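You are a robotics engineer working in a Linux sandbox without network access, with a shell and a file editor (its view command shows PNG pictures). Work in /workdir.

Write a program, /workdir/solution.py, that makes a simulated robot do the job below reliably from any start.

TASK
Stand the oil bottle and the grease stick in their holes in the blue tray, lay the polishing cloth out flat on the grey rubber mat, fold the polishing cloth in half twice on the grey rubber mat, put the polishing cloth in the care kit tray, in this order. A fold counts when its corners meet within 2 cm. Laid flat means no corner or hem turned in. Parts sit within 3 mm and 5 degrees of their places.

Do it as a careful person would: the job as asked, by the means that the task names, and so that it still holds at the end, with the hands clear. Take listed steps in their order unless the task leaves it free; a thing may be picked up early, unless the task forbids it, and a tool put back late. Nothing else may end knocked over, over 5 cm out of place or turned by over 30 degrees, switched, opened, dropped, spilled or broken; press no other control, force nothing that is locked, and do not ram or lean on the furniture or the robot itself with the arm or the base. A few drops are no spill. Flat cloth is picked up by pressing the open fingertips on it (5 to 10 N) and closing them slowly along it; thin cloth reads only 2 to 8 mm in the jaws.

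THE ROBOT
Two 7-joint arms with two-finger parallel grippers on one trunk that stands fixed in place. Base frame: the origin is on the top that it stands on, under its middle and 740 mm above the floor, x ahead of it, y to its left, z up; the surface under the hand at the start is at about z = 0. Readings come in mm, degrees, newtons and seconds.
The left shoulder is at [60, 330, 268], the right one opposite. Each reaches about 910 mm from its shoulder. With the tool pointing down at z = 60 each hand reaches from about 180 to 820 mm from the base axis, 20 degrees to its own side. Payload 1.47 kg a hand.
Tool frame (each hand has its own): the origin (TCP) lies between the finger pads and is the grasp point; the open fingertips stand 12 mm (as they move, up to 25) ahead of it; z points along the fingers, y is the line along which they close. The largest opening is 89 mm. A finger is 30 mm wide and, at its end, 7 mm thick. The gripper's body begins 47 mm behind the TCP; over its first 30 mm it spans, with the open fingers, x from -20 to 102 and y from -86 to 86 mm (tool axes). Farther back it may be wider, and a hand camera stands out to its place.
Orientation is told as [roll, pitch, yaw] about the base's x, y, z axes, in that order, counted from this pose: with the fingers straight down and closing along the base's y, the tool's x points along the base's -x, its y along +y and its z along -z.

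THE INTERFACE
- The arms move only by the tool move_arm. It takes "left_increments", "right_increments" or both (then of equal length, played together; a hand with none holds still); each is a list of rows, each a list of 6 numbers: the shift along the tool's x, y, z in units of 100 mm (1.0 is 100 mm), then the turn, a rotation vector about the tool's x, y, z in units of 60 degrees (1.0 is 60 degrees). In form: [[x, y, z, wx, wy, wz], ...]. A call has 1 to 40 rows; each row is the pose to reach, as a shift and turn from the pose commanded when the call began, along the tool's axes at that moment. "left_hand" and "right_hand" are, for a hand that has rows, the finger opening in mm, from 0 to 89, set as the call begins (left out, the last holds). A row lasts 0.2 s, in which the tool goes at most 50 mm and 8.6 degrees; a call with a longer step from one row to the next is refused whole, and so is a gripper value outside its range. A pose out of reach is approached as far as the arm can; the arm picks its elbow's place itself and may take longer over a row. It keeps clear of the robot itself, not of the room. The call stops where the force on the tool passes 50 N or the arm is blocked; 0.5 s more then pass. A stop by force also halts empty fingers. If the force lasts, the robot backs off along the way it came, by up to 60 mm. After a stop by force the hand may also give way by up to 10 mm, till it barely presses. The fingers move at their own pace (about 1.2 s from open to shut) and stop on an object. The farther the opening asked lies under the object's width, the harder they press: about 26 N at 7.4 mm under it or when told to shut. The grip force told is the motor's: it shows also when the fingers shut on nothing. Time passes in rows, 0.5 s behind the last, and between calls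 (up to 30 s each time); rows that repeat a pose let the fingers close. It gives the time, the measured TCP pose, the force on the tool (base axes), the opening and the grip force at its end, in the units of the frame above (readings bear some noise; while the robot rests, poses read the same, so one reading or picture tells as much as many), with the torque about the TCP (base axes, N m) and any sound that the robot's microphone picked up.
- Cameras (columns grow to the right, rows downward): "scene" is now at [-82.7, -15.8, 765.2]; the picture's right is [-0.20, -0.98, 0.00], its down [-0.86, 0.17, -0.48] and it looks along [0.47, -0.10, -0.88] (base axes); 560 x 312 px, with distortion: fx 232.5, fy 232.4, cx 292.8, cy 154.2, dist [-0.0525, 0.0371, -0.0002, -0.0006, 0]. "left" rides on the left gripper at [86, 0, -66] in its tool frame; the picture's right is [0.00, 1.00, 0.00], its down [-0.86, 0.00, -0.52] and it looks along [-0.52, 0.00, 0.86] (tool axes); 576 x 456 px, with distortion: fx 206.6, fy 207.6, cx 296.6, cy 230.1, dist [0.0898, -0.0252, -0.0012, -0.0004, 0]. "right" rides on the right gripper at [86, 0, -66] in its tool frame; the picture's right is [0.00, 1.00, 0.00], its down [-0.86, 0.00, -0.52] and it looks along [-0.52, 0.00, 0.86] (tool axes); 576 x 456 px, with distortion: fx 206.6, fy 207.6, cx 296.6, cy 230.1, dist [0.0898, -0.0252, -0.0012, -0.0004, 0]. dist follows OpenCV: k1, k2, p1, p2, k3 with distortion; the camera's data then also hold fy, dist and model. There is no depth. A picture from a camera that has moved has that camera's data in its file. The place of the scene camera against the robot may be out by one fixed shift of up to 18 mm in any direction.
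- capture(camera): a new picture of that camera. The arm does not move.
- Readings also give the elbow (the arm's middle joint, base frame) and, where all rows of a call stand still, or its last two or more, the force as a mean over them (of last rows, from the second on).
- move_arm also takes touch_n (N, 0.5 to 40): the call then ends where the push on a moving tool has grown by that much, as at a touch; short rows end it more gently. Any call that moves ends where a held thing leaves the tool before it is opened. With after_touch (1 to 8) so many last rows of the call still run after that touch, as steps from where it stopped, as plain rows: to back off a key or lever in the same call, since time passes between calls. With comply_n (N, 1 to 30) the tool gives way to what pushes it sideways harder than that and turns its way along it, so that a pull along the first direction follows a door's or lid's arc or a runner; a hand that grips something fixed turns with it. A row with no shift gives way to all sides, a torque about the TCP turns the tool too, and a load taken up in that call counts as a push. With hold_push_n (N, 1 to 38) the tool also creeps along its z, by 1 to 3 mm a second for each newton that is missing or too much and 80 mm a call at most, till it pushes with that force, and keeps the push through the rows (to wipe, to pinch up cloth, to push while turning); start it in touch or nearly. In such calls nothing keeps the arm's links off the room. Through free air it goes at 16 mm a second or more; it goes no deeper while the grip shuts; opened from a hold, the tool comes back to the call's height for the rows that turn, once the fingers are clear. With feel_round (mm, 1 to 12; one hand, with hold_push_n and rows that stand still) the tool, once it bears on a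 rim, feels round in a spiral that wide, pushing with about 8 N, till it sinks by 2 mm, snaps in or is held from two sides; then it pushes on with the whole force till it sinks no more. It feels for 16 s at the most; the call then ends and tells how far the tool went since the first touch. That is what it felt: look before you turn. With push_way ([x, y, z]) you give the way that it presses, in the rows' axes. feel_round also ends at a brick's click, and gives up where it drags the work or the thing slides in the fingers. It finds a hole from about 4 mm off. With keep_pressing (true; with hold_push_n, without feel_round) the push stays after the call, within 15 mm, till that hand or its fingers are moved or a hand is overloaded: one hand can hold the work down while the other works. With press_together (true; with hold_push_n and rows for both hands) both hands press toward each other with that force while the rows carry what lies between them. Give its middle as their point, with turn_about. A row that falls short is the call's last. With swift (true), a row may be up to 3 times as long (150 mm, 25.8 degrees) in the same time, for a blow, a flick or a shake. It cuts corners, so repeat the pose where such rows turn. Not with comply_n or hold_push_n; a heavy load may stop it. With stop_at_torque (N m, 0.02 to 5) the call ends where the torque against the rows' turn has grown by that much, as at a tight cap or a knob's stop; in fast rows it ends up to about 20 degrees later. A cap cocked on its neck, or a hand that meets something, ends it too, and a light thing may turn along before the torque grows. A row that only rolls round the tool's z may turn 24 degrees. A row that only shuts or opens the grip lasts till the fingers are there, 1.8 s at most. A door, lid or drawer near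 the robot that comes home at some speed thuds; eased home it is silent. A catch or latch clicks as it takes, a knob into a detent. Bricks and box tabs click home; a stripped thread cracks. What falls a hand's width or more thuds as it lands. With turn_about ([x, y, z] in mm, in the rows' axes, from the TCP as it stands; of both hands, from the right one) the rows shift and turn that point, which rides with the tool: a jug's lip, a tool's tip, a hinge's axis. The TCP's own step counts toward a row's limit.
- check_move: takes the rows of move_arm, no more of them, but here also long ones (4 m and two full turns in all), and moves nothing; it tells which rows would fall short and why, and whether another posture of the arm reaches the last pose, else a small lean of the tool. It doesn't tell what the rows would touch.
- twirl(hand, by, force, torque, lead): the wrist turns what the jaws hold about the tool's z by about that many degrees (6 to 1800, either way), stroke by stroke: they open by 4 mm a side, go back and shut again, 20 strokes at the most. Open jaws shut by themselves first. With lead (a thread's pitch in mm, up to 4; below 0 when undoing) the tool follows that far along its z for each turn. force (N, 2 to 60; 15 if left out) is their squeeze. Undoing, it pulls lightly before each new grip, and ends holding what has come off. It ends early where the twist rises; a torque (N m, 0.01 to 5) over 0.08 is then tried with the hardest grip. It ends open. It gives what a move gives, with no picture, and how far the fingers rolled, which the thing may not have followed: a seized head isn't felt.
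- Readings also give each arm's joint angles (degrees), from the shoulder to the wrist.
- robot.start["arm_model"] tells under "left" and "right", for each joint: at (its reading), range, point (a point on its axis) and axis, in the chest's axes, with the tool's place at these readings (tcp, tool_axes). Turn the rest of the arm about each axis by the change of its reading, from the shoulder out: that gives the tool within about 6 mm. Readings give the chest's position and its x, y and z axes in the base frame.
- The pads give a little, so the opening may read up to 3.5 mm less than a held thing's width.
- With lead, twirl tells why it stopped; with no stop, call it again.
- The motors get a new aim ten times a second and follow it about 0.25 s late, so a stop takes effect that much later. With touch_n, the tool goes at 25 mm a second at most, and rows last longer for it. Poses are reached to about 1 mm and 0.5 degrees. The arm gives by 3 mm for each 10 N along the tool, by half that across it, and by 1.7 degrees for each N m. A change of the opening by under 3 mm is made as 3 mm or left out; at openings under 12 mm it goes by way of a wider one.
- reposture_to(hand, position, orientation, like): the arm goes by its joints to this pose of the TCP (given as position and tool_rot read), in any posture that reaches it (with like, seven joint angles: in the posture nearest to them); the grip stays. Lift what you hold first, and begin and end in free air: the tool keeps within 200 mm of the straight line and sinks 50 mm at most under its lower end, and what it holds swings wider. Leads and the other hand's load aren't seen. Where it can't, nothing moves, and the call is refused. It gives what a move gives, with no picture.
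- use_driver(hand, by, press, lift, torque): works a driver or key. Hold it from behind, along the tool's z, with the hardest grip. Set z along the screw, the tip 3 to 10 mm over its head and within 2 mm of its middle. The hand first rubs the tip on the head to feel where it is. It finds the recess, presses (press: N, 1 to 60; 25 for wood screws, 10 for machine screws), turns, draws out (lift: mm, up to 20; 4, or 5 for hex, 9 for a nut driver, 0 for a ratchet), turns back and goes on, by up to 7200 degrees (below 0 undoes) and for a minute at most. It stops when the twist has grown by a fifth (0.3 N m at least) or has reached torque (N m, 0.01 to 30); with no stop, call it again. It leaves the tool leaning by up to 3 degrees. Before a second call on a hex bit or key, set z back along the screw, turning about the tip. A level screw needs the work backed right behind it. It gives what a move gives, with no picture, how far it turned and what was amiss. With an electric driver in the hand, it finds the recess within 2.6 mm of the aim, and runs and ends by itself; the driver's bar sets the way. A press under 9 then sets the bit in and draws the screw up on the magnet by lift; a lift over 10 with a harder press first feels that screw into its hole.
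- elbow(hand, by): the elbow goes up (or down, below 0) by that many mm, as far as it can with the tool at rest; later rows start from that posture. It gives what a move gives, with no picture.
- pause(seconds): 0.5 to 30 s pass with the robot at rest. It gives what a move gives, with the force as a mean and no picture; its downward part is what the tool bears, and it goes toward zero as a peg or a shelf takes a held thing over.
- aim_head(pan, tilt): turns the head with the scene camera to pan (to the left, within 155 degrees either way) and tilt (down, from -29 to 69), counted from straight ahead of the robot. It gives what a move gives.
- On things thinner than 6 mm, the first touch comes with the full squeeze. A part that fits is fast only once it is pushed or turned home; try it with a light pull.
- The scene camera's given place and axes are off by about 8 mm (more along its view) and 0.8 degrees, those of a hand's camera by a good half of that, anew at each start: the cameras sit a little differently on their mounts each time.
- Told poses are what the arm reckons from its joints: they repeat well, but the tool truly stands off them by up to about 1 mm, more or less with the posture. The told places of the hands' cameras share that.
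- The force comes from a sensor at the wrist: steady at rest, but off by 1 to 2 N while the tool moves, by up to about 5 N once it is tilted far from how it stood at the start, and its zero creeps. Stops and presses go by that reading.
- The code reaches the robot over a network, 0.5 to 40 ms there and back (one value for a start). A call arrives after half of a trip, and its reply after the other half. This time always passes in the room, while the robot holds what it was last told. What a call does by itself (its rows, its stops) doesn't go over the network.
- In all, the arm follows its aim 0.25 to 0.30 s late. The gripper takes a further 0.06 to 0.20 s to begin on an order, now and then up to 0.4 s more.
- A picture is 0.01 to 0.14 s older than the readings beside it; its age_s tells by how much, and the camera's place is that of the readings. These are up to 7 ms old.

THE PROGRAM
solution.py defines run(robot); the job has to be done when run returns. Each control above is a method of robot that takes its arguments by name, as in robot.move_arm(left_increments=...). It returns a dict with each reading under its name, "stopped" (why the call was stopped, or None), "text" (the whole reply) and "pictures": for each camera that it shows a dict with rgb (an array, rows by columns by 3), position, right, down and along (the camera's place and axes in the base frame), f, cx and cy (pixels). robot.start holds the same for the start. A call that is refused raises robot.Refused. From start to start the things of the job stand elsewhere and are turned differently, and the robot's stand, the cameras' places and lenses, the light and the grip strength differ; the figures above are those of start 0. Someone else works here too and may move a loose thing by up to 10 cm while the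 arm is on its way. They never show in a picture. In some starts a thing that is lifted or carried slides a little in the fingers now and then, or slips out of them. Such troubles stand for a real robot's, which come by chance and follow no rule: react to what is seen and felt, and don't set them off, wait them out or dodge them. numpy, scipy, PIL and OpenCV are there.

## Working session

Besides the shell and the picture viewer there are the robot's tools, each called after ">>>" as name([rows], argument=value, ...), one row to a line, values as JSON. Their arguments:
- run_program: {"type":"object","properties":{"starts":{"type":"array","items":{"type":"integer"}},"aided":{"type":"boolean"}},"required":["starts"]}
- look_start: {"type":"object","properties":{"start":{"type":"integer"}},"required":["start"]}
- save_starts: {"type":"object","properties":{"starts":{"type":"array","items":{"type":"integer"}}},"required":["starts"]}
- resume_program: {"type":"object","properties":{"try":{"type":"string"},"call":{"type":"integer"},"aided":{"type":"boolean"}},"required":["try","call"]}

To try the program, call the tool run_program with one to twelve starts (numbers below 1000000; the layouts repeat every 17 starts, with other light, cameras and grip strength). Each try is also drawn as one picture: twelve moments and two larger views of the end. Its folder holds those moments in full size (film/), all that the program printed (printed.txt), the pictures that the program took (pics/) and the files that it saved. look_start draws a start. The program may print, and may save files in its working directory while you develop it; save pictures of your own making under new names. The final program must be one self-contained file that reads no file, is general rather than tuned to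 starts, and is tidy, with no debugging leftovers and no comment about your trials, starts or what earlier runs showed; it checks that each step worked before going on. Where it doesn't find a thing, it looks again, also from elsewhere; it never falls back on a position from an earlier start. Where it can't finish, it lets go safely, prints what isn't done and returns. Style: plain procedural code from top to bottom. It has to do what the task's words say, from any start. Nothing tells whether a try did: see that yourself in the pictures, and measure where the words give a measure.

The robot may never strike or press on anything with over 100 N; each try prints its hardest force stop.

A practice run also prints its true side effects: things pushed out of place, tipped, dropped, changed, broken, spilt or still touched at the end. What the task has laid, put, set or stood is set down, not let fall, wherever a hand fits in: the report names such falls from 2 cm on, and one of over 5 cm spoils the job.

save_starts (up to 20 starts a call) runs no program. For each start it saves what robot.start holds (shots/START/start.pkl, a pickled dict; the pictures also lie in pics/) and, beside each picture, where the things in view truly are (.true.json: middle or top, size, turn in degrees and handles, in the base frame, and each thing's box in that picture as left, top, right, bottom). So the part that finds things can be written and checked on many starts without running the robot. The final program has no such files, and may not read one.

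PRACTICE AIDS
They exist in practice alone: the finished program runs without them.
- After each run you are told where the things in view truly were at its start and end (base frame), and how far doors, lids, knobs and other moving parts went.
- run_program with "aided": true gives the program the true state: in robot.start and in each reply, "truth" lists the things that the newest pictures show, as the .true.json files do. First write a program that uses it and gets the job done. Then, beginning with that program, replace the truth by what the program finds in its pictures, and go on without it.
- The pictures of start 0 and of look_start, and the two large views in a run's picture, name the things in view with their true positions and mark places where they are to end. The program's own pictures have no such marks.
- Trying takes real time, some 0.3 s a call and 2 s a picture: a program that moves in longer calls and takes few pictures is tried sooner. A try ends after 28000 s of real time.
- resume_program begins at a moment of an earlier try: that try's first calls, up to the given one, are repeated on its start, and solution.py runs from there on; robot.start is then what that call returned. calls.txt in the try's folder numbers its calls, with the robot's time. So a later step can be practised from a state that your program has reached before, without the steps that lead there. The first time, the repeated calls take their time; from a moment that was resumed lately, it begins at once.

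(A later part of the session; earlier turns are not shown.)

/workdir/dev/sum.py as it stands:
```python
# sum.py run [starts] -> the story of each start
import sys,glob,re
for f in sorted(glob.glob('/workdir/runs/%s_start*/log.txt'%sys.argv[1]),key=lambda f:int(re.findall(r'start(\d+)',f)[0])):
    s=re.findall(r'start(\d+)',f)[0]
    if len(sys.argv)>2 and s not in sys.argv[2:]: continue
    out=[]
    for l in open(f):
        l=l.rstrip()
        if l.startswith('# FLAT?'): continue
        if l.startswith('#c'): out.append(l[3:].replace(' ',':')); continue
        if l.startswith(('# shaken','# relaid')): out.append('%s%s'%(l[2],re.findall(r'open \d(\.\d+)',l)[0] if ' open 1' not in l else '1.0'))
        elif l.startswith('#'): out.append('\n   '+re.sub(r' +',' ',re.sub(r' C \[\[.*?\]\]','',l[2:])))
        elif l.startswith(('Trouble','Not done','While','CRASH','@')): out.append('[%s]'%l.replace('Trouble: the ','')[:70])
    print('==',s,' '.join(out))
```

```bash
cd /workdir; cat src/p3_cloth.py
```

```text
# ---------------------------------------------------------------- pinching and carrying cloth

def fingertips(hand):
    p, R = pose_of(hand)
    return p + TIP * R[:, 2]


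def yaw_now(hand):
    return yaw_and_lean(hand, *pose_of(hand))[0]


def tips_ahead(gap):
    return np.interp(gap, (0, 25, 40, 55, 70, 89), (24.6, 25.3, 24.4, 22.1, 18.8, 12.3))


def load_of(hand):
    """The force in N and the torque in N mm on a hand, in its tool's axes."""
    return np.array([reading(hand, "contact_force"), np.multiply(reading(hand, "torque"), 1000)]) @ pose_of(hand)[1]


def evening_roll(hand):
    """The roll that makes the two fingertips of a pressing hand bear alike. One that bears little slides over cloth."""
    force, torque = load_of(hand) - G["unloaded"][hand]
    gap = reading(hand, "finger_gap")
    moment = torque[0] + tips_ahead(gap) * force[1]
    return moment * (0.0012 + 0.8 / (gap / 2 + 3.5) ** 2)


def work_pressed(paths, gap=None, most=0.3):
    """Go on pressing, and take each hand from the first of its poses through the others."""
    rolls = {hand: turn((np.clip(evening_roll(hand), -most, most), 0, 0)) for hand in paths}
    play({hand: [(p, R @ rolls[hand]) for p, R in poses[1:]] for hand, poses in paths.items()}, gap,
         {hand: poses[0] for hand, poses in paths.items()}, hold_push_n=PUSH)


def press_on(hands):
    """From just above the cloth, press on it with both fingertips of each hand."""
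    G["unloaded"] = {hand: load_of(hand) for hand in hands}
    for _ in range(3):
        stay(hands, 6, hold_push_n=PUSH)
        if min(G["unloaded"][hand][0, 2] - load_of(hand)[0, 2] for hand in hands) > PUSH / 2:
            break
    else:
        raise RuntimeError("the fingertips met nothing to press on")
    for _ in range(3):
        if max(abs(evening_roll(hand)) for hand in hands) < 0.25:
            break
        work_pressed({hand: [pose_of(hand)] * 3 for hand in hands}, most=0.8)


def jaws_pose(hand, grip, depth, gap, z, stack=0):
    """Fingers astride an edge, with their tips at height z and the inner one a depth inside it, whatever the gap.

    The outer finger is held lower by the stack under the inner one.
    """
    edge, inward, yaw = grip
    tilt = leaning(inward, np.degrees(np.arctan2(stack, max(gap, 12) + 7)))
    pitched = (tool(yaw) @ turn((0, pitch, 0)) for pitch in sorted(range(-32, 33, 4), key=abs))
    R = tilt @ min(pitched, key=lambda R: overreach(hand, at(edge + depth / 2 * inward, MAT_Z + TIP), R, 10))
    return at(edge + (depth - max(gap, 3) / 2) * inward, z) - tips_ahead(gap) * R[:, 2], R


def press_and_slide(grips, stances, above, stacks):
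    """Come down on the cloth, and work the fingers through stances: each the inner one's depth, and the gap."""
    move({hand: [jaws_pose(hand, grip, *stances[0], ground_height(grip[0] + stances[0][0] * grip[1]) + above + rise, stacks[hand])
                 for rise in (45, 16, 0)] for hand, grip in grips.items()}, step=25, rest=2)
    press_on(grips)
    for before, after in itertools.pairwise(np.array(stances, float)):
        work_pressed({hand: [jaws_pose(hand, grip, *stance, 0, stacks[hand]) for stance in (before, (before + after) / 2, after)]
                      for hand, grip in grips.items()}, after[1])


def take_up(hands):
    """Lift what has been pinched a little. The arms spring back from pressing, and longer moves are true again."""
    G["holding"].update(dict.fromkeys(hands, 1.0))
    lifted = {hand: [shifted(hand, 14 * UP)] for hand in hands}
    try:
        move(lifted, rest=1)
    except RuntimeError:
        check_hold()
        move(lifted, step=5, rest=1)


def hover_for_pinch(grips):
    travel({hand: jaws_pose(hand, grip, *PINCH[0], 90) for hand, grip in grips.items()}, grip=PINCH[0][1], rest=1, exact=False)


def on_one_level(picture, grip):
    """A grip on an edge that is still there, moved inward until its outer finger has no step to climb."""
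    edge, inward, yaw = grip
    inside, outside = (colour(picture, "yellow", at(edge + np.outer(run, inward), MAT_Z)) for run in ((25, 35, 45), (-15, -22, -30)))
    if inside.max() < 0.5 or outside.min() > 0.5 and beyond_mat(edge) < -10:
        raise RuntimeError("the cloth is no longer where it was")
    for shift in range(0, 60, 3):
        finger = edge + (shift - 16) * inward + np.outer((-8, 8), way(bearing(inward) + 90))
        table = sum(colour(picture, name, at(finger - 8 * inward, 0)) for name in ("green", "yellow")) > 0.5
        if np.where(table | (beyond_mat(finger) < 0), ground_height(finger), -1).max() >= ground_height(edge + (shift + 42) * inward):
            return edge + shift * inward, inward, yaw
    raise RuntimeError("there is no room for a finger beside the cloth")


def close_on(grips, picture_of, above, stack=LAYER, stances=PINCH):
    """Pinch the cloth at each hand's (edge, inward, yaw), if the pictures show its edge there."""
    level = {hand: on_one_level(picture_of[hand], grip) for hand, grip in grips.items()}
    # A grip that has moved far inward has both of its fingers on the cloth.
    press_and_slide(level, stances, above, {hand: stack * (length(level[hand][0] - grips[hand][0]) < 13) for hand in grips})
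    G["inward"].update({hand: bearing(inward) - yaw for hand, (_, inward, yaw) in grips.items()})
    take_up(grips)


def pinch_corners(grips):
    """Take a corner with each hand, after a close look at it."""
    hover_for_pinch(grips)
    pictures = {hand: capture(hand) for hand in grips}
    for hand, (corner, inward, yaw) in grips.items():
        seen = tip_near(pictures[hand], corner, inward, 25)
        grips[hand] = (corner if seen is None else seen, inward, yaw)
    close_on(grips, pictures, 8)


def smooth(grips, stroke=SMOOTH):
    """Press the outer finger on the cloth just inside its edge, and draw it outward."""
    travel({hand: jaws_pose(hand, grip, *stroke[0], 58) for hand, grip in grips.items()}, grip=stroke[0][1], rest=1, exact=False)
    press_and_slide(grips, stroke, 10, dict.fromkeys(grips, 0))
    move({hand: [shifted(hand, 60 * UP)] for hand in grips})


def grip_now(hand):
    """The edge that a hand holds, as it will lie when it is flat again."""
    inward = way(yaw_now(hand) + G["inward"][hand])
    return fingertips(hand)[:2] - (PINCH[-1][0] - 1.5) * inward, inward, yaw_now(hand)


def set_free(hands):
    """Let the held corners spring open, and smooth them down."""
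    grips = {hand: grip_now(hand) for hand in hands}
    release(hands, 45)
    smooth(grips)


def poses_along(hand, tips, yaws):
    """Poses for the fingertips' way on from where they are; the wrist stops short of its travel's ends."""
    turns = [wrist_turn(hand, p, yaw) for p, yaw in zip([fingertips(hand), *tips], [yaw_now(hand), *yaws])]
    turns = np.clip(np.unwrap(turns, period=360)[1:], 10, 350)
    return [tip_pose(hand, tip, azimuth(hand, tip) + SIDE[hand] * turned) for tip, turned in zip(tips, turns)]


def way_along(profile, origin, body):
    return [at(origin + s * body, MAT_Z + z) for s, z in profile]


def hem_between(left, right):
    """A line between the hands: its middle, the bearing that it faces and its width."""
    return (left + right) / 2, wrap(bearing(left - right) - 90), length((left - right)[:2])


def hem_ends(hand, middles, facings, width):
    return [middle + at(SIDE[hand] * width / 2 * way(facing + 90), 0) for middle, facing in zip(middles, facings)]


def hem_cost(middles, facing, width):
    """How awkward it is to carry a hem through these places; the arms must not come to cross."""
    ends = {hand: hem_ends(hand, middles, [facing] * len(middles), width) for hand in HANDS}
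    cost = (facing / 15) ** 2 + 3 * max(abs(facing) - 60, 0)
    for hand in HANDS:
        strains = [strain(hand, tip) for tip in ends[hand]]
        cost += max(strains) + strains[-1] + 2 * max(10 - beyond_tray(ends[hand]).min(), 0)
    return cost


def carry_hem(middles, facing=None, width=None, step=30, **options):
    """Carry what both hands hold through these places. It turns and widens on the way to the first."""
    start, facing_now, width_now = hem_between(*map(fingertips, HANDS))
    turned = 0 if facing is None else wrap(facing - facing_now)
    shares = np.linspace(0, 1, int(abs(turned) / 15) + 2)[1:]
    middles = [start + share * (middles[0] - start) for share in shares] + list(middles[1:])
    turns = turned * np.r_[shares, np.ones(len(middles) - len(shares))]
    ends = {hand: hem_ends(hand, middles, facing_now + turns, width or width_now) for hand in HANDS}
    return move({hand: poses_along(hand, ends[hand], yaw_now(hand) + turns) for hand in HANDS}, step=step, **options)


def plan_hem(ends, slant, middles, facing):
    """The cost and the grips of taking a hem by its corners and carrying it through these places.

    The cloth's body lies to the left of the way from the first end to the second.
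    """
    body = way(bearing(ends[1] - ends[0]) + 90)
    corners = dict(zip(HANDS, sorted(ends, key=lambda end: -end[1])))
    middle, facing_now, width = hem_between(*corners.values())
    width -= 80 * way(slant)[1]
    cost = hem_cost([at(middle + 30 * body, MAT_Z)], facing_now, width) + abs(facing - facing_now) / 10
    grips = {}
    for hand, corner in corners.items():
        outward = SIDE[hand] * way(facing_now + 90)
        inward, yaw = way(slant) @ [body, -outward], bearing(way(slant) @ [-outward, -body])
        tips = [at(corner + 30 * inward, MAT_Z), *hem_ends(hand, middles, [facing] * len(middles), width)]
        yaws = yaw + np.r_[0, np.full(len(middles), facing - facing_now)]
        # The cameras go on the outside where they can; between hands that are close they have no room.
        costs = [yaw_cost(hand, tips, yaws), yaw_cost(hand, tips, yaws + 180) + 20 + 5 * max(250 - width, 0)]
        grips[hand] = (corner, inward, yaw + 180 * np.argmin(costs))
        pitch = np.degrees(length(jaws_pose(hand, grips[hand], *PINCH[0], MAT_Z)[1][:2, 2]))
        cost += min(costs) + strain(hand, tips[0]) + 4 * pitch
    return cost + hem_cost(middles, facing, width), grips


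def side_of(ends):
    """Whether the cloth's body lies ahead of this hem (1) or behind it (-1)."""
    return 1 if ends[0][1] > ends[1][1] else -1


def lift_hem(body, slack):
    """Peel the cloth off the table, rising toward its body so as not to drag it."""
    middle, _, width = hem_between(*map(fingertips, HANDS))
    carry_hem(way_along([(20, 45), (50, 130), (110, 320)], middle[:2], body), width=max(width - slack, min(width, APART)), step=40)


def stretch():
    """Draw the hands apart, in front of the robot, until the cloth between them is taut. Gives their distance."""
    middle = at(np.mean([G["shoulder"][hand] for hand in HANDS], 0)[:2] + (340, 0), 340)
    carry_hem([middle], 0, rest=2)
    if not carry_hem([middle], 0, 470, step=5, touch_n=3):
        raise RuntimeError("the cloth did not come taut")
    check_hold()
    return hem_between(*map(fingertips, HANDS))[2] - 8


def square_hands(side, width):
    """Turn each hand to suit a corner of the hem that they hold, with the cloth's body on this side of it."""
    carry_hem([hem_between(*map(fingertips, HANDS))[0]], width=width - 12)
    move({hand: poses_along(hand, [fingertips(hand)], [bearing((side, -SIDE[hand])) - G["inward"][hand]]) for hand in HANDS})


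# ---------------------------------------------------------------- laying the cloth out flat

def off_table(points):
    spots = at(points, 0)
    table = colour(G["survey"], "green", spots) + colour(G["survey"], "yellow", spots) > 0.5
    return np.where(table | (beyond_mat(points) < 0), 0, 60) + np.maximum(70 - beyond_tray(points), 0)


def pinch_edge(picture, outline):
    """Take the cloth by its edge, best a hand's width along a hem from a flat corner."""
    inward, unlikely = inward_of(outline, 20), np.full(len(outline), 40.0)
    for tip, sign, run in itertools.product(tips_of(picture, outline), (1, -1), range(80, 130)):
        k = (tip["index"] + sign * run) % len(outline)
        unlikely[k] = min(unlikely[k], tip["fault"] + 3 * max(run - length(outline[k] - tip["place"]), 0) + abs(run - 105) / 5)
    unlikely += np.abs(bends(outline)) / 5 + G["dice"].uniform(0, 6, len(outline))

    def grip(hand, k, slant):
        closing = way(bearing(inward[k]) + slant)
        return outline[k], closing, best_yaw(hand, [at(outline[k], 0)], [bearing(closing) + 90])

    def cost(choice):
        hand, k, _ = choice
        tip = at(outline[k] + 30 * inward[k], MAT_Z)
        return (unlikely[k] + 1.5 * strain(hand, tip) + yaw_cost(hand, [tip], [grip(*choice)[2]])
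                + off_table(outline[[k]] - 15 * inward[k])[0] / 2 - 4 * SIDE[hand])
    hand, k, slant = min(itertools.product(HANDS, range(0, len(outline), 10), (-28, 28)), key=cost)
    grips = {hand: grip(hand, k, slant)}
    hover_for_pinch(grips)
    close_on(grips, {hand: capture(hand)}, 20)


def pinch_top(outline):
    """Take only the top layer of folded cloth, off its middle."""
    box = box_of(outline)
    spot = box.mean(0) + G["dice"].choice((-1, 1), 2) * (0.22, 0.1) @ (box[1:3] - box[:2])
    hand, along = min(HANDS, key=lambda hand: strain(hand, at(spot, MAT_Z))), bearing(box[1] - box[0])
    grips = {hand: (spot - 15 * way(along), way(along), 0, best_yaw(hand, [at(spot, 0)], [along]) - along)}
    travel({hand: ridge_pose(grips[hand], RIDGE_GAPS[0], 70)}, grip=RIDGE_GAPS[0])
    press_down(grips, RIDGE_GAPS[0], 20)
    close_ridge(grips)
    take_up(grips)


def drag_out(hand):
    """Let the cloth hang from one hand and trail it out, so that a corner comes to lie at its far end."""
    def cost(choice):
        end, body = choice[0], way(SIDE[hand] * choice[1])
        tails = end + np.outer((0, 250, 350, 450), body)
        return (sum(strain(hand, tip) for tip in way_along(DRAG[::3], end, body)) + off_table(tails).sum()
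                + sum(strain(OTHER[hand], at(tail, MAT_Z)) for tail in tails[1:])
                + abs(choice[1] + 90) / 5 + length(tails[2] - G["mat"][0]) / 20)
    end, angle = min(itertools.product(grid(G["mat"][0], 240, 40).reshape(-1, 2), range(-135, -44, 15)), key=cost)
    body = way(SIDE[hand] * angle)
    tips = [at(fingertips(hand), 300)] + way_along(DRAG, end, body)
    move({hand: [tip_pose(hand, tips[0], yaw_now(hand))]
          + [tip_pose(hand, tip, azimuth(hand, tip) + SIDE[hand] * 150) for tip in tips[1:]]}, step=35)
    return end + 300 * body


def pinch_tip(hand, near, score):
    """Look at the cloth about a place and take the tip that scores best. The other hand lets go if it is in the way."""
    picture, outline = look_at_cloth(hand, near, 240)
    tips = [] if outline is None else tips_of(picture, outline)
    if not tips:
        raise RuntimeError("no corner of the cloth was seen")
    free = [tip for tip in tips if length(tip["place"] + 30 * tip["inward"] - fingertips(OTHER[hand])[:2]) > APART - 25]
    if not free:
        release([OTHER[hand]], 50)
    best = max(free or tips, key=lambda tip: score(tip["place"]) - min(tip["fault"], 30))
    corner, inward = best["place"], best["inward"]
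    pinch_corners({hand: (corner, inward, best_yaw(hand, [at(corner + 30 * inward, 0)], [bearing(inward) + 90]))})
    return inward


def trail_out(width):
    """Lay what hangs between the hands toward the robot, with its lowest tip on the mat."""
    def cost(choice):
        end, facing = choice
        lowest = end + np.outer((200, 310), way(facing))
        return (hem_cost(way_along(TRAIL[::3], end, way(facing)), facing, width)
                + off_table(lowest).sum() + np.clip(beyond_mat(lowest) + 40, 0, 60).sum() / 3
                + sum(strain(hand, at(lowest[1], MAT_Z)) for hand in HANDS))
    end, facing = min(itertools.product(grid(G["mat"][0], 240, 40).reshape(-1, 2), range(-60, 61, 20)), key=cost)
    carry_hem(way_along(TRAIL, end, way(facing)), facing, width)
    return end, way(facing)


def plan_lay(side):
    """The cost, way and facing of the best lay on the mat, with the body ahead of the hem (1) or behind it (-1)."""
    middle, angle = G["mat"]
    plans = []
    for facing, shift, lay in itertools.product(wrap(angle + np.arange(0, 360, 90)), (-25, 0, 25), LAYS):
        end = middle + shift * way(angle) - side * (CLOTH / 2 - 25) * way(facing)
        middles = way_along(lay, end, side * way(facing))
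        plans.append((hem_cost(middles[::4], facing, 290) + abs(shift) / 3 - lay[0][0] / 4, middles, facing))
    return min(plans, key=lambda plan: plan[0])


def lay_flat(side, width):
    _, middles, facing = plan_lay(side)
    carry_hem(middles[:1], facing, width, rest=3)
    carry_hem(middles[1:], facing, width)
    G["cloth"] = G["mat"][0]
    set_free(HANDS)


def shake_out(picture, outline):
    """From any heap, get to two neighbouring corners: what hangs lowest is a corner."""
    folded = 0.8 * area(box_of(outline)) < area(outline) < 0.62 * CLOTH ** 2 and beyond_mat(outline).max() < 30
    if folded:
        pinch_top(outline)
    else:
        pinch_edge(picture, outline)
    G["cloth"] = None
    for _ in range(6):
        if len(G["holding"]) == 1:
            older, = G["holding"]
            tail, held = drag_out(older), fingertips(older)[:2]
            pinch_tip(OTHER[older], tail, lambda tip: length(tip - held))
            if older in G["holding"]:
                lift_hem(np.zeros(2), 30)
                width = stretch()
            continue
        end, body = trail_out(width)
        held = fingertips(OTHER[older])[:2]
        release([older], 50)
        inward = pinch_tip(older, end + 170 * body, lambda tip: (tip - end) @ body - max(270 - length(tip - held), 0))
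        older = OTHER[older]
        if older in G["holding"]:
            ahead = way(hem_between(*map(fingertips, HANDS))[1])
            side = np.sign(inward @ ahead)
            lift_hem(side * ahead, 30)
            width = stretch()
            if 240 < width < 320:
                square_hands(side, width)
                return lay_flat(side, stretch())
    raise RuntimeError("no two neighbouring corners were found")


def plan_relay(picture, outline):
    """The grips and the side of the best hem that lies whole and flat, or None."""
    plans = []
    for a, b in itertools.permutations(tips_of(picture, outline), 2):
        ends = np.array([a["place"], b["place"]])
        edge = np.roll(outline, -a["index"], 0)[:(b["index"] - a["index"]) % len(outline)]
        crooked = np.abs(local(edge, ends[0], bearing(ends[1] - ends[0]))[:, 1]).max()
        short = abs(length(ends[1] - ends[0]) - CLOTH)
        if short < 35 and crooked < 25 and max(a["fault"], b["fault"]) < 25 and abs(ends[1, 1] - ends[0, 1]) > 110:
            side = side_of(ends)
            _, middles, facing = plan_lay(side)
            cost, grips = plan_hem(ends, 45, middles[::4], facing)
            plans.append((cost / 4 + short + crooked + a["fault"] + b["fault"] + G["dice"].uniform(0, 8), grips, side))
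    if plans:
        travel({})
    for _, grips, side in sorted(plans, key=lambda plan: plan[0]):
        if in_reach({hand: [jaws_pose(hand, grip, *PINCH[0], z) for z in (CLEAR, MAT_Z)] for hand, grip in grips.items()}):
            return grips, side
    return None


def lay_again(grips, side):
    pinch_corners(grips)
    lift_hem(side * way(hem_between(*map(fingertips, HANDS))[1]), 5)
    lay_flat(side, stretch())


def smooth_corner(corner, inward):
    """Look closely at a corner from the side, and stroke it out if it is bent. True if it then lies flat."""
    def cost(choice):
        return strain(choice[0], spot) + yaw_cost(choice[0], [spot], [choice[1]])
    spot = at(corner + 30 * inward, MAT_Z)
    hand, yaw = choice = min(itertools.product(HANDS, bearing(inward) + np.array([-90, 90])), key=cost)
    if cost(choice) > 50:
        return corner_seen(look_down(hand, corner + 60 * inward, 240), corner, inward)[1] < 15
    for stroke in (SMOOTH, SMOOTH_LONG, SMOOTH, None):
        travel({hand: tip_pose(hand, at(corner + 15 * inward - 20 * way(yaw), 80), yaw)}, grip=89, exact=False)
        corner, fault = corner_seen(capture(hand), corner, inward)
        if fault < 6 or stroke is None:
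            return fault < 13
        smooth({hand: (corner, inward, yaw)}, stroke)


def lies_spread(corners):
    return corners is not None and np.abs(sides_of(corners) - CLOTH - 3).max() < 12 and beyond_mat(corners).max() < 10


def flatten():
    relays = 0
    for _ in range(10):
        picture, outline = find_cloth()
        corners = corners_of(outline)
        if lies_spread(corners):
            if all(smooth_corner(corner, unit(corners.mean(0) - corner)) for corner in corners):
                G["folds"] = 0
                return
            picture, outline = find_cloth()
        plan = relays < 3 and area(outline) > 0.6 * CLOTH ** 2 and plan_relay(picture, outline)
        relays = relays + 1 if plan else 0
        if plan:
            lay_again(*plan)
        else:
            shake_out(picture, outline)
    raise RuntimeError("the cloth would not lie flat")
```

```bash
cd /workdir; cat src/p4_fold.py src/p5_run.py; cat dev/x4.py dev/build.sh dev/r1.py
```

```text
# ---------------------------------------------------------------- lifting the cloth by a fold line
# The fingers pinch up a ridge at each end of the line. Both halves then hang from it and are trailed down together.

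def ridge_pose(grip, gap, z):
    """Fingers astride a fold line, with the outer edges of their tips at its end. A pitch lifts the inner edges."""
    end, inward, pitch, flip = grip
    tilt = leaning(inward, pitch)
    R = tilt @ tool(bearing(inward) + flip)
    return at(end, z + 30 * max(-way(pitch)[1], 0)) + 15 * tilt @ at(inward, 0) - tips_ahead(gap) * R[:, 2], R


def stations_of(middle, turned, lay, end, body, roll):
    """The places and turns of a held fold line's middle, from the pinch to the end of the lay."""
    places = way_along(lay, end, body)
    places[-1][2] -= 0.3 * roll
    top = at(middle, places[0][2])
    turns = [leaning(body, share * roll) @ turn(share * turned * UP) for share in (0.33, 0.67, 1)]
    return ([(at(middle, MAT_Z), np.eye(3)), (top, np.eye(3))]
            + [(top + share * (places[0] - top), T) for share, T in zip((0.33, 0.67), turns)]
            + [(place, turns[-1]) for place in places])


def course_of(pose, stations):
    return [(place + T @ (pose[0] - stations[0][0]), T @ pose[1]) for place, T in stations]


def course_cost(hand, course):
    """How far poses are out of reach, or too near the last joint's ends or what the hand must not touch."""
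    tips = [p + TIP * R[:, 2] for p, R in course]
    yaws = [bearing(-R[:, 0]) for _, R in course]
    return 3 * max(overreach(hand, *pose, 20) for pose in course) + max(nearness(hand, tip) for tip in tips) + yaw_cost(hand, tips, yaws)


def arms_crowding(poses):
    """By how much one hand's wrist comes too near the other arm, seen from above."""
    wrists = {hand: (p - 247 * R[:, 2])[:2] for hand, (p, R) in poses.items()}
    arms = {hand: np.linspace(G["shoulder"][hand][:2], wrists[hand], 12) for hand in HANDS}
    return max(190 - min(length(arms[hand] - wrists[OTHER[hand]]).min() for hand in HANDS), 0)


def pitches_for(inward, loose):
    """The pitches that suit a fold line's end: on one layer, at loose hems, or on the crease of a fold."""
    return (0, -14, 14) if loose is None else (20,) if inward @ loose < 0 else (8,)


def ridge_grips(ends, loose, stations=None):
    """The cost, grips and courses of the best way to pinch a fold line's ends and take it through these stations.

    Where the cloth is folded already, loose points from its crease to its hems.
    """
    grips, courses, total = {}, {}, 0
    for hand, end in ends.items():
        options, inward = [], unit(ends[OTHER[hand]] - end)
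        for pitch, flip in itertools.product(pitches_for(inward, loose), FLIPS[1 if loose is None else 2]):
            pose = ridge_pose((end, inward, pitch, flip), 0, MAT_Z)
            course = course_of(pose, stations) if stations else [pose]
            options.append((course_cost(hand, course) + abs(pitch) + flip / 10, (end, inward, pitch, flip), course))
        cost, grips[hand], courses[hand] = min(options, key=lambda option: option[0])
        total += cost
    return total + max(arms_crowding(dict(zip(courses, poses))) for poses in zip(*courses.values())), grips, courses


def sequel_cost(layers, middle, body):
    """How badly it suits the next step that a fold lies at middle, with its hems toward body."""
    if layers == 2:
        return abs(wrap(bearing(body) - bearing(-way_into_bay()))) / 3
    lines = [{hand: middle + a * SIDE[hand] * CLOTH / 4 * body for hand in HANDS} for a in (-1, 1)]
    return min(ridge_grips(ends, body)[0] + (hem_between(*ends.values())[1] / 12) ** 2 for ends in lines)


def plan_fold(lines, layers):
    """The best grips on one of these fold lines, and the stations of a lay that leaves the cloth well on the mat."""
    loose = None if layers == 1 else G["body"]
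    choices = [dict(zip(HANDS, ends)) for line in lines for ends in (line, line[::-1])]
    choices = sorted(choices, key=lambda ends: ridge_grips(ends, loose)[0])[:2]
    places = []
    for facing, side, shift in itertools.product(range(-90, 91, 15), (1, -1), grid((0, 0), 90, 30).reshape(-1, 2)):
        body, across = side * way(facing), way(facing + 90)
        middle = G["mat"][0] + shift @ [body, across]
        margin = -beyond_mat([middle + (a * body + b * across * 2 / layers) * CLOTH / 4 for a in (-1, 1) for b in (-1, 1)]).max()
        if margin > 0:
            places.append((1.5 * max(20 - margin, 0) + length(shift) / 20 + sequel_cost(layers, middle, body), facing, middle, body))
    plans = []
    for (cost, facing, middle, body), ends in itertools.product(sorted(places, key=lambda place: place[0])[:150], choices):
        centre, facing_now, _ = hem_between(*ends.values())
        for roll, lay in itertools.product(ROLLS[layers], FOLD_LAYS):
            stations = stations_of(centre, wrap(facing - facing_now), lay, middle - (CLOTH / 4 - 25) * body, body, roll)
            awkward, grips, courses = ridge_grips(ends, loose, stations)
            hem = stations[4][0][:2] + np.outer((-1, 0, 1), way(facing + 90)) * CLOTH / 2 / layers
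            awkward += 3 * max(30 - beyond_tray(hem).min(), 0) + abs(wrap(facing - facing_now)) / 10
            plans.append((cost + awkward - roll - lay[0][0] / 3, courses, grips, stations, middle, body))
    plans.sort(key=lambda plan: plan[0])
    return next((plan for plan in plans[:60] if in_reach(plan[1])), plans[0])[2:]


def hover_over(grips, gap):
    """Bring the hands over their grips from outside, so that they cannot meet on the way."""
    travel({hand: ridge_pose((grip[0] - 40 * grip[1], *grip[1:]), gap, 110) for hand, grip in grips.items()}, grip=gap, exact=False)
    move({hand: [ridge_pose(grip, gap, 42)] for hand, grip in grips.items()}, rest=1)


def hem_ahead(hand, grip, gap):
    """How far inward from a grip the cloth begins, on the worse of the two fingers' sides."""
    end, inward = grip[:2]
    steps = np.arange(-30, 30, 0.25)
    asides = np.outer((-1, 1), (gap / 2 - 7, gap / 2 + 14))[..., None, None] * way(bearing(inward) + 90)
    yellow = colour(capture(hand), "yellow", at(end + steps[:, None] * inward + asides, MAT_Z + LAYER)) > 0.5
    if yellow[..., 0].any() or not yellow.any(-1).all():
        raise RuntimeError("the cloth is no longer where it was")
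    return steps[yellow.argmax(-1)].mean(1).max()


def slid(grip, by, pitch=None):
    end, inward, own_pitch, flip = grip
    return end + by * inward, inward, own_pitch if pitch is None else pitch, flip


def press_down(grips, gap, above=10):
    move({hand: [ridge_pose(grip, gap, above + rise) for rise in (12, 0)] for hand, grip in grips.items()}, step=15, rest=2)
    press_on(grips)


def shift_pressed(grips, goals, gaps, shares):
    """While the fingers press on the cloth, take them from one set of grips and one gap to another."""
    paths = {}
    for hand, grip in grips.items():
        by, pitch = (goals[hand][0] - grip[0]) @ grip[1], goals[hand][2] - grip[2]
        paths[hand] = [ridge_pose(slid(grip, share * by, grip[2] + share * pitch), gaps[0] + share * (gaps[1] - gaps[0]), 0)
                       for share in (0, *shares)]
    work_pressed(paths, gaps[1] if gaps[1] != gaps[0] else None)
    return goals


def close_ridge(grips):
    for gaps in itertools.pairwise(RIDGE_GAPS):
        shift_pressed(grips, grips, gaps, (0.5, 1))


def bare_lower_hem(grips, hand, gap):
    """Draw the upper hem back with flat fingertips, and rock them over onto the hem below.

    Fingers that close on the upper layer alone only drag it over the lower one.
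    """
    pitch = grips[hand][2]
    grips = {**grips, hand: slid(grips[hand], hem_ahead(hand, grips[hand], gap) - 13, 0)}
    press_down(grips, gap)
    grips = shift_pressed(grips, {**grips, hand: slid(grips[hand], 14)}, (gap, gap), (0.25, 0.5, 0.75, 1, 1))
    more = hem_ahead(hand, grips[hand], gap) + 2
    if more > 14:
        raise RuntimeError("the hems do not lie together")
    grips = shift_pressed(grips, {**grips, hand: slid(grips[hand], more)}, (gap, gap), (0.5, 1))
    return shift_pressed(grips, {**grips, hand: slid(grips[hand], 0, pitch)}, (gap, gap), (0.3, 0.6, 1, 1, 1))


def lay_down(grips, stations):
    """Take the pinched fold line, a little slack, through a lay's stations. Let it go and draw the fingers out."""
    courses = {hand: course_of((pose_of(hand)[0] + at(grip[1], 0), ridge_pose(grip, 0, 0)[1]), stations) for hand, grip in grips.items()}
    take_up(grips)
    move({hand: course[1:5] for hand, course in courses.items()}, step=30, rest=2)
    move({hand: course[5:] for hand, course in courses.items()}, step=25, rest=1)
    release(grips, 36)
    move({hand: [shifted(hand, -50 * pose_of(hand)[1][:, 2])] for hand in grips})


def lying_as(outline, size):
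    """The cloth's corners. It has to lie as a rectangle of this size."""
    corners = corners_of(outline)
    if corners is None or np.abs(np.sort(sides_of(corners)) - np.repeat(size, 2) - 4).max() > 18:
        G["folds"] = None
        raise RuntimeError("the cloth does not lie as it should")
    return corners


def edge_middle(corners, outline, direction):
    """The middle of the cloth's side that faces a direction, and the way inward from it."""
    middles = (corners + np.roll(corners, -1, 0)) / 2
    middle = middles[np.argmax(middles @ direction)]
    inward = unit(corners.mean(0) - middle)
    depth, aside = local(outline, middle, bearing(inward)).T
    return middle + np.median(depth[(np.abs(aside) < 35) & (depth < 50)]) * inward, inward


def fold(layers):
    """Fold the cloth in half, from one layer or from two."""
    _, outline = find_cloth()
    corners = lying_as(outline, (CLOTH / layers, CLOTH))
    directions = unit(np.diff(corners[:3], axis=0)) if layers == 1 else [G["body"]]
    lines = [[edge_middle(corners, outline, a * direction)[0] for a in (1, -1)] for direction in directions]
    grips, stations, middle, body = plan_fold(lines, layers)
    hover_over(grips, RIDGE_GAPS[0])
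    if layers == 1:
        grips = {hand: slid(grip, hem_ahead(hand, grip, RIDGE_GAPS[0]) + 7) for hand, grip in grips.items()}
        press_down(grips, RIDGE_GAPS[0])
    else:
        loose = max(HANDS, key=lambda hand: grips[hand][0] @ G["body"])
        grips = bare_lower_hem({**grips, OTHER[loose]: slid(grips[OTHER[loose]], 9)}, loose, RIDGE_GAPS[0])
    G["folds"] = None
    close_ridge(grips)
    lay_down(grips, stations)
    G["loose"] = None if layers == 1 else unit((stations[-1][1] @ at(G["body"], 0))[:2])
    G["cloth"], G["body"], G["folds"] = middle, body, layers


# ---------------------------------------------------------------- putting the cloth in the tray

def bay_middle():
    return G["tray"][0] + BAY_OFFSET * way(G["tray"][1])


def way_into_bay():
    """The direction from the mat into the bay, square to one of its low walls."""
    return max((way(G["tray"][1] + angle) for angle in (90, 180, 270)), key=lambda entry: entry @ (bay_middle() - G["mat"][0]))


def draw_into_bay(edge, inward):
    """Take the folded cloth by the middle of its last fold, and draw it low over the tray's wall."""
    entry = way_into_bay()
    end = bay_middle() + 48 * entry
    tips = [at(edge + 20 * inward, 40), *way_along([step for step in INTO_BAY if step[0] <= max((end - edge) @ entry, 0)], end, -entry)]
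    turns = np.r_[0, np.full(len(tips) - 1, wrap(bearing(-entry) - bearing(inward)))]
    grips = {"left": (edge, inward, best_yaw("left", tips, bearing(inward) + 90 + turns))}
    hover_for_pinch(grips)
    close_on(grips, {"left": capture("left")}, 16, 4 * LAYER, PINCH_FOLDED)
    G["body"] = unit(inward - entry)
    move({"left": poses_along("left", tips, yaw_now("left") + turns)}, step=20, rest=1)
    release(["left"], 45)
    move({"left": [shifted("left", 70 * UP)]})
    G["cloth"], G["body"] = bay_middle(), -entry


def wipe_top_layer(corners):
    """Stroke the top layer toward the hems at the loose corners: it will creep back as it goes over the tray's wall."""
    edge = corners[np.argmax(corners @ (G["body"] + G["loose"]))] - 35 * G["loose"]
    spot = at(edge - 60 * G["body"], MAT_Z)
    hand, yaw = min(itertools.product(HANDS, bearing(G["body"]) + np.array([-90, 90])),
                    key=lambda choice: strain(choice[0], spot) + yaw_cost(choice[0], [spot], [choice[1]]))
    smooth({hand: (edge, -G["body"], yaw)}, WIPE)
    G["loose"] = None


def in_bay(outline):
    return np.abs(local(outline, bay_middle(), G["tray"][1])).max() < BAY / 2 + 6


def stow_cloth():
    for _ in range(3):
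        find_tray()
        _, outline = find_cloth()
        if in_bay(outline) and 0.2 < area(outline) / CLOTH ** 2 < 0.33:
            return
        corners = lying_as(outline, (CLOTH / 2, CLOTH / 2))
        if G["loose"] is not None:
            wipe_top_layer(corners)
        draw_into_bay(*edge_middle(corners, outline, -G["body"]))
    raise RuntimeError("the cloth did not come to lie in the tray")


# ---------------------------------------------------------------- the job

def begin(robot):
    cameras = HANDS + ("scene",)
    G.update({"robot": robot, "reading": robot.start, "holding": {}, "stowed": {}, "tray": None, "hole end": None,
              "cloth": None, "inward": {}, "folds": None, "dice": np.random.default_rng(0),
              "mount": {c: np.zeros(6) for c in cameras}, "gain": {c: np.ones(3) for c in cameras},
              "shoulder": {h: np.add(robot.start["chest position"], robot.start["arm_model"][h]["point"][1]) for h in HANDS}})


def see_to_cloth():
    """Go on from as many folds as the cloth is known to have."""
    if G["folds"] is None:
        flatten()
    if G["folds"] == 0:
        fold(1)
    if G["folds"] == 1:
        fold(2)
    stow_cloth()


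def worked(tries, step, *arguments):
    for _ in range(tries):
        try:
            step(*arguments)
            return True
        except RuntimeError as trouble:
            print("Trouble:", trouble)
            let_go()
    return False


def run(robot):
    begin(robot)
    steps = [("finding the mat", 3, find_mat), *(("standing the %s in its hole" % name, 6, stow_part, name) for name in PARTS),
             ("flattening, folding and stowing the cloth", 20, see_to_cloth)]
    for k, (_, *step) in enumerate(steps):
        if not worked(*step):
            print("Not done:", "; ".join(step[0] for step in steps[k:]))
            break
    worked(2, travel, {})
LIMIT = 750
def pairs():
    c = true_corners(); return "pairs " + " ".join("%.0f" % v for v in sorted(length(c[i] - c[j]) for i in range(4) for j in range(i))[:6])
def offs(c, body):
    c = c[np.argsort(c[:, 2])]; l = local(c, c[0, :2], bearing(body))
    return " ".join("(%3.0f %3.0f z%2.0f)" % (*p, z) for p, z in zip(l, c[:, 2])) + " max %.0f" % max(length(a - b) for a in c for b in c)
def groups():
    c = true_corners()
    if G["folds"] == 2: return [c]
    c = c[np.argsort(c[:, :2] @ way(bearing(G["body"]) + 90))]; return [c[:2], c[2:]]
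def peek():
    for c in groups():
        corner = c[:, :2].mean(0); mid = np.array(D["truth"]["polishing cloth"]["centre"][:2]); across = way(bearing(G["body"]) + 90)
        inward = unit(-G["body"] + np.sign((mid - corner) @ across) * across); tip = at(corner - 10 * inward, 50 if beyond_tray(corner) > 60 else 70)
        hand = min(HANDS, key=lambda h: strain(h, tip) + yaw_cost(h, [tip], [bearing(inward)]))
        if strain(hand, tip) + yaw_cost(hand, [tip], [bearing(inward)]) < 30:
            travel({hand: tip_pose(hand, tip, bearing(inward))}, grip=89, exact=False); capture(hand)
def _after(name, text, then=None):
    f = globals()[name]
    def _w(*a, **k):
        if G["reading"]["t"] > LIMIT and name in ("shake_out", "lay_again"): raise SystemError("time")
        out = f(*a, **k)
        print(text(*a), "t%.0f" % G["reading"]["t"], _cloth())
        if then: then()
        return out
    globals()[name] = _w
_after("shake_out", lambda *a: "# shaken")
_after("lay_again", lambda *a: "# relaid")
_after("lies_spread", lambda c: "# FLAT? " + ("none" if c is None else "%s mat %.0f" % (sides_of(c).round(), beyond_mat(c).max())))
_cs = corner_seen
def corner_seen(picture, corner, inward):
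    q, fault = _cs(picture, corner, inward); c = true_corners(); k = length(c[:, :2] - q).argmin()
    print("#c %d f%.0f(%.0f,z%.0f)" % (k, fault, length(c[k, :2] - q), c[k, 2]))
    return q, fault
_ut = untwist
def untwist(hand):
    t, j = G["reading"]["t"], reading(hand, "joint angles"); _ut(hand)
    if G["reading"]["t"] > t: print("  UNTWIST", hand, j, "->", reading(hand, "joint angles"), "%.1f s" % (G["reading"]["t"] - t))
_after("flatten", lambda: "# FLAT sides %s z %s" % (sides_of(true_corners()).round(), true_corners()[:, 2]))
_after("fold", lambda n: "# FOLD%d " % n + " | ".join(offs(c, G["body"]) for c in groups()), peek)
_after("draw_into_bay", lambda *a: "# DRAWN " + offs(true_corners(), G["body"]))
_after("stow_cloth", lambda: "# STOWED")
_after("wipe_top_layer", lambda *a: "# WIPED " + offs(true_corners(), G["body"]))
_pl = play
def play(*a, **k):
    s = _pl(*a, **k)
    if s and "touch_n" not in k and "left the tool" not in s: print("# STOP", s[:120], reading("left", "joint angles"), reading("right", "joint angles"))
    return s
#!/bin/bash
# build.sh [extra.py]  -> dev solution with hooks
cd /workdir
cat src/p[0-9]*.py dev/trace.py dev/res.py $(for f in "$@"; do echo dev/$f; done) dev/hooks.py > solution.py
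python3 -m py_compile solution.py && wc -l solution.py
FOLDERS = ["084_start4"]
_cr = close_ridge
def close_ridge(grips):
    _cr(grips); G["grips"] = grips; capture("left")
def run(robot):
    resume(robot)
    fold(1); fold(2); stow_cloth(); peek()
```

```bash
cd /workdir; python3 dev/sum.py 086 | cut -c1-260; python3 dev/lay.py '086_start*'
```

```text
== 17 [left hand lost its hold] [left hand lost its hold] s.76 r1.0 1:f7(8,z3) 1:f2(2,z1) 2:f3(3,z4) 3:f14(14,z4) 3:f11(8,z4) 3:f14(9,z4) 3:f10(13,z4) 0:f8(4,z10) 0:f6(5,z10) 
   FLAT sides [337. 335. 324. 320.] z [10. 2. 4. 4.] t549 top 14 open 1.00 
   FOLD1 ( 0 0 z13) ( 3 -4 z18) max 7 | ( 0 0 z 4) ( 1 1 z 5) max 1 t594 top 18 open 0.52 
   FOLD2 ( 0 0 z 4) ( 16 6 z 4) ( 19 4 z 8) ( 9 8 z10) max 20 t653 top 26 open 0.27 
   WIPED ( 0 0 z 4) ( 16 6 z 4) ( 19 4 z 8) ( 17 9 z10) max 20 t695 top 28 open 0.27 
   DRAWN ( 0 0 z 5) ( 18 8 z 5) ( 1 3 z10) ( 19 6 z14) max 22 t729 top 27 open 0.27 
   STOWED t734 top 27 open 0.27
== 18 s.74 
   STOP stopped in row 2 (right hand): the arm was blocked (forearm on the robot's body); the commanded pose is now the measured [-17.8, 10.4, 34.8, 145.9, -11.4, 25.7, 25.9] [-28.3, -55.6, 95.8, 144.1, 72.0, 59.8, 105.1] r.99 0:f3(3,z7) 1:f17(13,z12) 1:f17(15
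   FLAT sides [335. 336. 336. 332.] z [6. 7. 7. 4.] t416 top 12 open 1.00 
   FOLD1 ( 0 0 z 4) ( 2 -1 z 5) max 2 | ( 0 0 z12) ( 7 -3 z14) max 8 t458 top 16 open 0.51 
   FOLD2 ( 0 0 z 5) ( 8 -6 z 7) ( 6 -7 z14) ( 2 1 z19) max 15 t524 top 26 open 0.27 
   WIPED ( 0 0 z 4) ( 8 -6 z 7) ( 7 -6 z14) ( 6 2 z21) max 18 t562 top 23 open 0.27 
   DRAWN ( 0 0 z 6) ( 4 -7 z 8) ( 4 -6 z13) (-13 -9 z22) max 23 t593 top 22 open 0.27 
   STOWED t597 top 22 open 0.27
== 19 s.90 r1.0 1:f7(7,z4) 1:f5(5,z4) 2:f3(4,z4) 3:f4(1,z4) 0:f2(3,z4) 
   FLAT sides [338. 335. 330. 339.] z [4. 4. 4. 4.] t357 top 11 open 1.00 
   FOLD1 ( 0 0 z 8) ( 5 -1 z11) max 6 | ( 0 0 z 4) ( 1 -2 z 5) max 2 t404 top 17 open 0.51 
   FOLD2 ( 0 0 z 4) ( 1 -13 z 4) ( 2 -20 z 5) ( -1 -2 z10) max 20 t465 top 30 open 0.27 
   WIPED ( 0 0 z 4) ( 2 -13 z 4) ( 6 -19 z 5) ( 6 1 z 9) max 20 t502 top 30 open 0.27 
   DRAWN ( 0 0 z 5) ( 3 -11 z 5) ( 5 -18 z 7) ( 6 1 z11) max 19 t533 top 27 open 0.27 
   STOWED t537 top 27 open 0.27
== 20 s.97 r.99 r.95 r.98 s.75 s.94 r.90 [@ out of time]
== 22 [oil bottle did not come to stand] [grease stick has slid in the fingers] s.76 r.99 3:f9(7,z4) 3:f3(4,z4) 0:f2(4,z4) 1:f18(18,z4) 1:f15(13,z4) 1:f13(11,z4) 1:f3(5,z4) 2:f6(5,z4) 2:f3(2,z4) 
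   FLAT sides [334. 336. 336. 333.] z [4. 4. 4. 4.] t445 top 12 open 1.00 
   FOLD1 ( 0 0 z10) ( -9 -0 z12) max 10 | ( 0 0 z 8) ( -1 2 z 8) max 2 t490 top 21 open 0.51 
   FOLD2 ( 0 0 z 4) (-11 -4 z 5) ( 3 -9 z 9) ( -5 4 z 9) max 15 t552 top 25 open 0.27 
   WIPED ( 0 0 z 4) (-12 -4 z 5) ( 1 8 z 7) ( 2 -8 z10) max 18 t589 top 24 open 0.26 
   DRAWN ( 0 0 z 5) (-11 -2 z 6) ( 0 8 z 9) ( 1 -6 z12) max 15 t620 top 29 open 0.26 
   STOWED t623 top 29 open 0.26
== 24 [cloth is no longer where it was] s.55 s.99 3:f22(27,z4) 3:f25(30,z4) 3:f18(21,z4) 3:f20(23,z4) r.98 3:f8(8,z4) 3:f7(8,z4) 3:f7(7,z4) 3:f7(7,z4) 0:f15(5,z22) 0:f5(5,z4) 1:f7(3,z4) 1:f6(5,z4) 2:f2(2,z7) 
   FLAT sides [330. 337. 334. 328.] z [4. 4. 7. 4.] t639 top 16 open 1.00 
   FOLD1 ( 0 0 z 7) ( 1 -4 z16) max 10 | ( 0 0 z 4) ( -3 9 z 4) max 9 t679 top 19 open 0.51 
   FOLD2 ( 0 0 z 4) ( -6 11 z 4) ( 5 -1 z 5) ( -8 11 z10) max 18 t742 top 34 open 0.27 
   WIPED ( 0 0 z 4) ( -6 11 z 4) ( 5 -1 z 5) ( 0 12 z 9) max 16 t780 top 34 open 0.26 
   DRAWN ( 0 0 z 5) ( 2 -6 z 7) ( 5 -6 z 9) ( -1 13 z12) max 21 t812 top 23 open 0.26 
   STOWED t822 top 23 open 0.26
== 27 [right hand lost its hold] s.88 r.83 r.85 [fingertips met nothing to press on] r.77 r.88 r.99 3:f4(3,z10) 0:f3(2,z14) 1:f7(6,z12) 1:f7(7,z12) 1:f11(7,z15) 1:f9(6,z12) 2:f4(2,z4) 
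   FLAT sides [325. 332. 337. 335.] z [14. 12. 4. 9.] t787 top 14 open 0.99 
   FOLD1 ( 0 0 z 7) ( 8 1 z 7) max 9 | ( 0 0 z 4) ( 0 -2 z27) max 23 t842 top 27 open 0.51 
   FOLD2 ( 0 0 z 4) ( 5 8 z 9) ( 8 11 z10) ( 4 2 z16) max 15 t908 top 30 open 0.27 
   WIPED ( 0 0 z 4) ( 5 7 z 9) ( 8 11 z11) ( 11 -3 z18) max 18 t940 top 29 open 0.27 
   DRAWN ( 0 0 z 5) ( 6 6 z 9) ( 7 10 z11) ( 9 -2 z20) max 18 t962 top 29 open 0.26 
   STOWED t966 top 29 open 0.26
== 28 s.78 r.79 r.79 [fingertips met nothing to press on] r.76 [left hand lost its hold] r.79 r.73 r.96 [Trouble: no two neighbouring corners were found] [@ out of time]
== 30 [grease stick has slid in the fingers] s.93 r.93 r1.0 3:f9(8,z4) 3:f3(1,z4) 0:f6(5,z4) 1:f17(23,z4) 1:f17(23,z4) 1:f16(21,z4) 1:f16(22,z4) r.97 0:f13(11,z4) 0:f3(7,z4) 1:f14(8,z4) 1:f4(3,z4) 2:f2(3,z4) 3:f21(28,z4) 3:f16(26,z4) 3:f15(25,z4) 3:f15(26,z4) 
   FLAT sides [328. 322. 327. 326.] z [ 7. 23. 5. 20.] t845 top 23 open 0.97 
   FOLD1 ( 0 0 z 4) ( 6 -6 z12) max 11 | ( 0 0 z 4) ( -5 -17 z24) max 27 t887 top 24 open 0.51 
   FOLD2 ( 0 0 z 4) ( -6 -2 z 4) ( 3 -6 z 5) ( -7 15 z29) max 33 t951 top 29 open 0.26 
   WIPED ( 0 0 z 4) ( -7 -2 z 4) ( 2 -6 z 5) ( -2 18 z28) max 33 t991 top 28 open 0.26 
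   DRAWN ( 0 0 z 5) ( 11 -4 z 9) ( 9 2 z 9) (-16 10 z28) max 36 t1023 top 32 open 0.26 
   STOWED t1027 top 32 open 0.26
== 31 s.91 r.99 3:f4(3,z4) 0:f5(3,z10) 1:f7(4,z4) 1:f4(2,z4) 2:f4(4,z4) 
   FLAT sides [336. 335. 330. 337.] z [10. 4. 4. 4.] t390 top 10 open 0.99 
   FOLD1 ( 0 0 z 6) ( 3 -5 z 8) max 6 | ( 0 0 z 4) ( 5 -7 z 7) max 9 t436 top 17 open 0.52 
   FOLD2 ( 0 0 z 4) ( -1 10 z 4) (-15 7 z 5) ( -9 22 z 9) max 24 t501 top 27 open 0.27 
   WIPED ( 0 0 z 4) ( -2 10 z 4) (-16 7 z 5) ( -3 20 z 9) max 21 t543 top 28 open 0.27 
   DRAWN ( 0 0 z10) ( 18 4 z16) ( 5 13 z16) ( 18 -4 z21) max 23 t575 top 27 open 0.28 
   STOWED t579 top 27 open 0.28
== 32 s.99 1:f9(5,z4) 1:f4(2,z4) 0:f6(4,z4) 0:f2(1,z4) 3:f4(1,z4) 2:f3(2,z4) 
   FLAT sides [334. 337. 336. 324.] z [4. 4. 4. 4.] t353 top 11 open 0.99 
   FOLD1 ( 0 0 z 4) ( 0 -4 z 6) max 4 | ( 0 0 z 4) ( 3 -5 z 5) max 6 t392 top 17 open 0.51 
   FOLD2 ( 0 0 z 4) ( 3 -9 z 5) ( 6 -16 z 8) ( 1 -4 z10) max 18 t451 top 29 open 0.27 
   WIPED ( 0 0 z 4) ( 3 -9 z 5) ( 6 -16 z 8) ( 5 -4 z10) max 18 t488 top 29 open 0.26 
   DRAWN ( 0 0 z 5) ( 1 -6 z 6) ( 4 -11 z 9) ( 4 2 z11) max 13 t520 top 23 open 0.26 
   STOWED t523 top 23 open 0.26
== 33 s.87 r.99 2:f4(4,z4) 1:f5(2,z4) 0:f14(11,z4) 0:f11(19,z4) 0:f10(20,z4) 0:f9(19,z4) 3:f10(7,z4) 3:f5(3,z4) 
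   FLAT sides [329. 338. 338. 298.] z [4. 4. 4. 4.] t410 top 19 open 0.99 
   FOLD1 ( 0 0 z 4) ( 2 8 z 4) max 8 | ( 0 0 z 4) ( 7 -4 z 6) max 8 t457 top 18 open 0.52 
   FOLD2 ( 0 0 z 4) (-15 1 z 4) ( 5 7 z 5) (-14 -3 z11) max 22 t512 top 26 open 0.26 
   WIPED ( 0 0 z 4) ( 8 9 z 4) (-16 1 z 4) ( -6 0 z11) max 25 t550 top 27 open 0.26 
   DRAWN ( 0 0 z 5) ( 10 -1 z 6) ( 16 5 z 8) (-16 -13 z10) max 36 t581 top 26 open 0.28 
   STOWED t584 top 26 open 0.28
086:17 F1 T-B (  0 out   1) zB 4 zT 5 | T-B (  3 out   4) zB13 zT18
086:17    F2 (-11   5 z 4) (  5  -2 z 4) (  8   0 z 8) ( -2  -3 z10) =20 roll 28
086:17    DR (-10   4 z 5) (  8  -4 z 5) ( 10  -2 z14) ( -8   1 z10) =22
086:18 F1 T-B (  7 out  -3) zB12 zT14 | T-B (  2 out   1) zB 4 zT 5
086:18    F2 ( -4  -3 z 5) (  4   3 z 7) (  2   4 z14) ( -2  -4 z19) =15 roll 28
086:18    DR (  1  -6 z 6) (  6   1 z 8) (  5   1 z13) (-12   4 z22) =23
086:19 F1 T-B (  1 out  -2) zB 4 zT 5 | T-B (  5 out   1) zB 8 zT11
086:19    F2 ( -1  -9 z 4) (  1   4 z 4) (  2  11 z 5) ( -2  -7 z10) =20 roll 28
086:19    DR ( -4  -7 z 5) ( -1   4 z 5) (  1  11 z 7) (  3  -8 z11) =19
086:22 F1 T-B (  1 out  -2) zB 8 zT 8 | T-B (  9 out  -0) zB12 zT10
086:22    F2 ( -8   2 z 5) (  3  -2 z 4) (  6   7 z 9) ( -2  -6 z 9) =15 roll 28
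086:22    DR ( -8   2 z 6) (  2   0 z 5) (  4   6 z12) (  2  -8 z 9) =15
086:24 F1 T-B (  3 out  -9) zB 4 zT 4 | T-B (  1 out   4) zB 7 zT16
086:24    F2 ( -4  -6 z 4) (  2   5 z 4) (  7   6 z 5) ( -6  -6 z10) =18 roll 28
086:24    DR ( -2   0 z 5) (  1   7 z 7) (  3   7 z 9) ( -2 -13 z12) =21
086:27 F1 T-B (  0 out  -2) zB 4 zT27 | T-B (  8 out  -1) zB 7 zT 7
086:27    F2 ( -4  -5 z 4) (  1   3 z 9) (  4   6 z10) ( -0  -3 z16) =15 roll 29
086:27    DR ( -5  -4 z 5) (  0   2 z 9) (  1   7 z11) (  4  -6 z20) =18
086:30 F1 T-B ( -5 out -17) zB 4 zT24 | T-B (  6 out   6) zB 4 zT12
086:30    F2 ( -4   4 z 4) (  2   2 z 4) (  5   8 z 5) ( -4 -13 z29) =33 roll 28
086:30    DR ( -1   2 z 5) (  8  -0 z 9) ( 10   6 z 9) (-17  -8 z28) =36
086:31 F1 T-B (  5 out  -7) zB 4 zT 7 | T-B (  3 out   5) zB 6 zT 8
086:31    F2 ( -9   3 z 5) (  5  -0 z 4) (  6  10 z 4) ( -3 -12 z 9) =24 roll 28
086:31    DR (-10   3 z10) (  7  -0 z16) (  8   7 z21) ( -5 -10 z16) =23
086:32 F1 T-B (  3 out  -5) zB 4 zT 5 | T-B (  0 out   4) zB 4 zT 6
086:32    F2 ( -3  -7 z 4) (  1   2 z 5) (  4   9 z 8) ( -2  -3 z10) =18 roll 28
086:32    DR ( -2  -4 z 5) ( -1   2 z 6) (  1   7 z 9) (  1  -6 z11) =13
086:33 F1 T-B (  7 out  -4) zB 4 zT 6 | T-B ( -2 out   8) zB 4 zT 4
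086:33    F2 ( -9   0 z 4) (  6   1 z 4) ( 11  -6 z 5) ( -8   4 z11) =22 roll 28
086:33    DR ( -3  -2 z 5) (  7  -1 z 6) ( 14  -7 z 8) (-18  10 z10) =36
F2 10 mean [-5.5 -1.7  3.   1.6  5.5  5.5 -3.  -5.4] sd [3.2 4.7 1.9 2.3 2.8 4.7 2.2 4.7]
draw change 10 mean [ 1.2  0.7  0.8 -0.4  0.2 -1.3 -2.2  1.1] sd [2.8 2.6 2.2 1.5 2.8 1.3 6.5 4.6]
```

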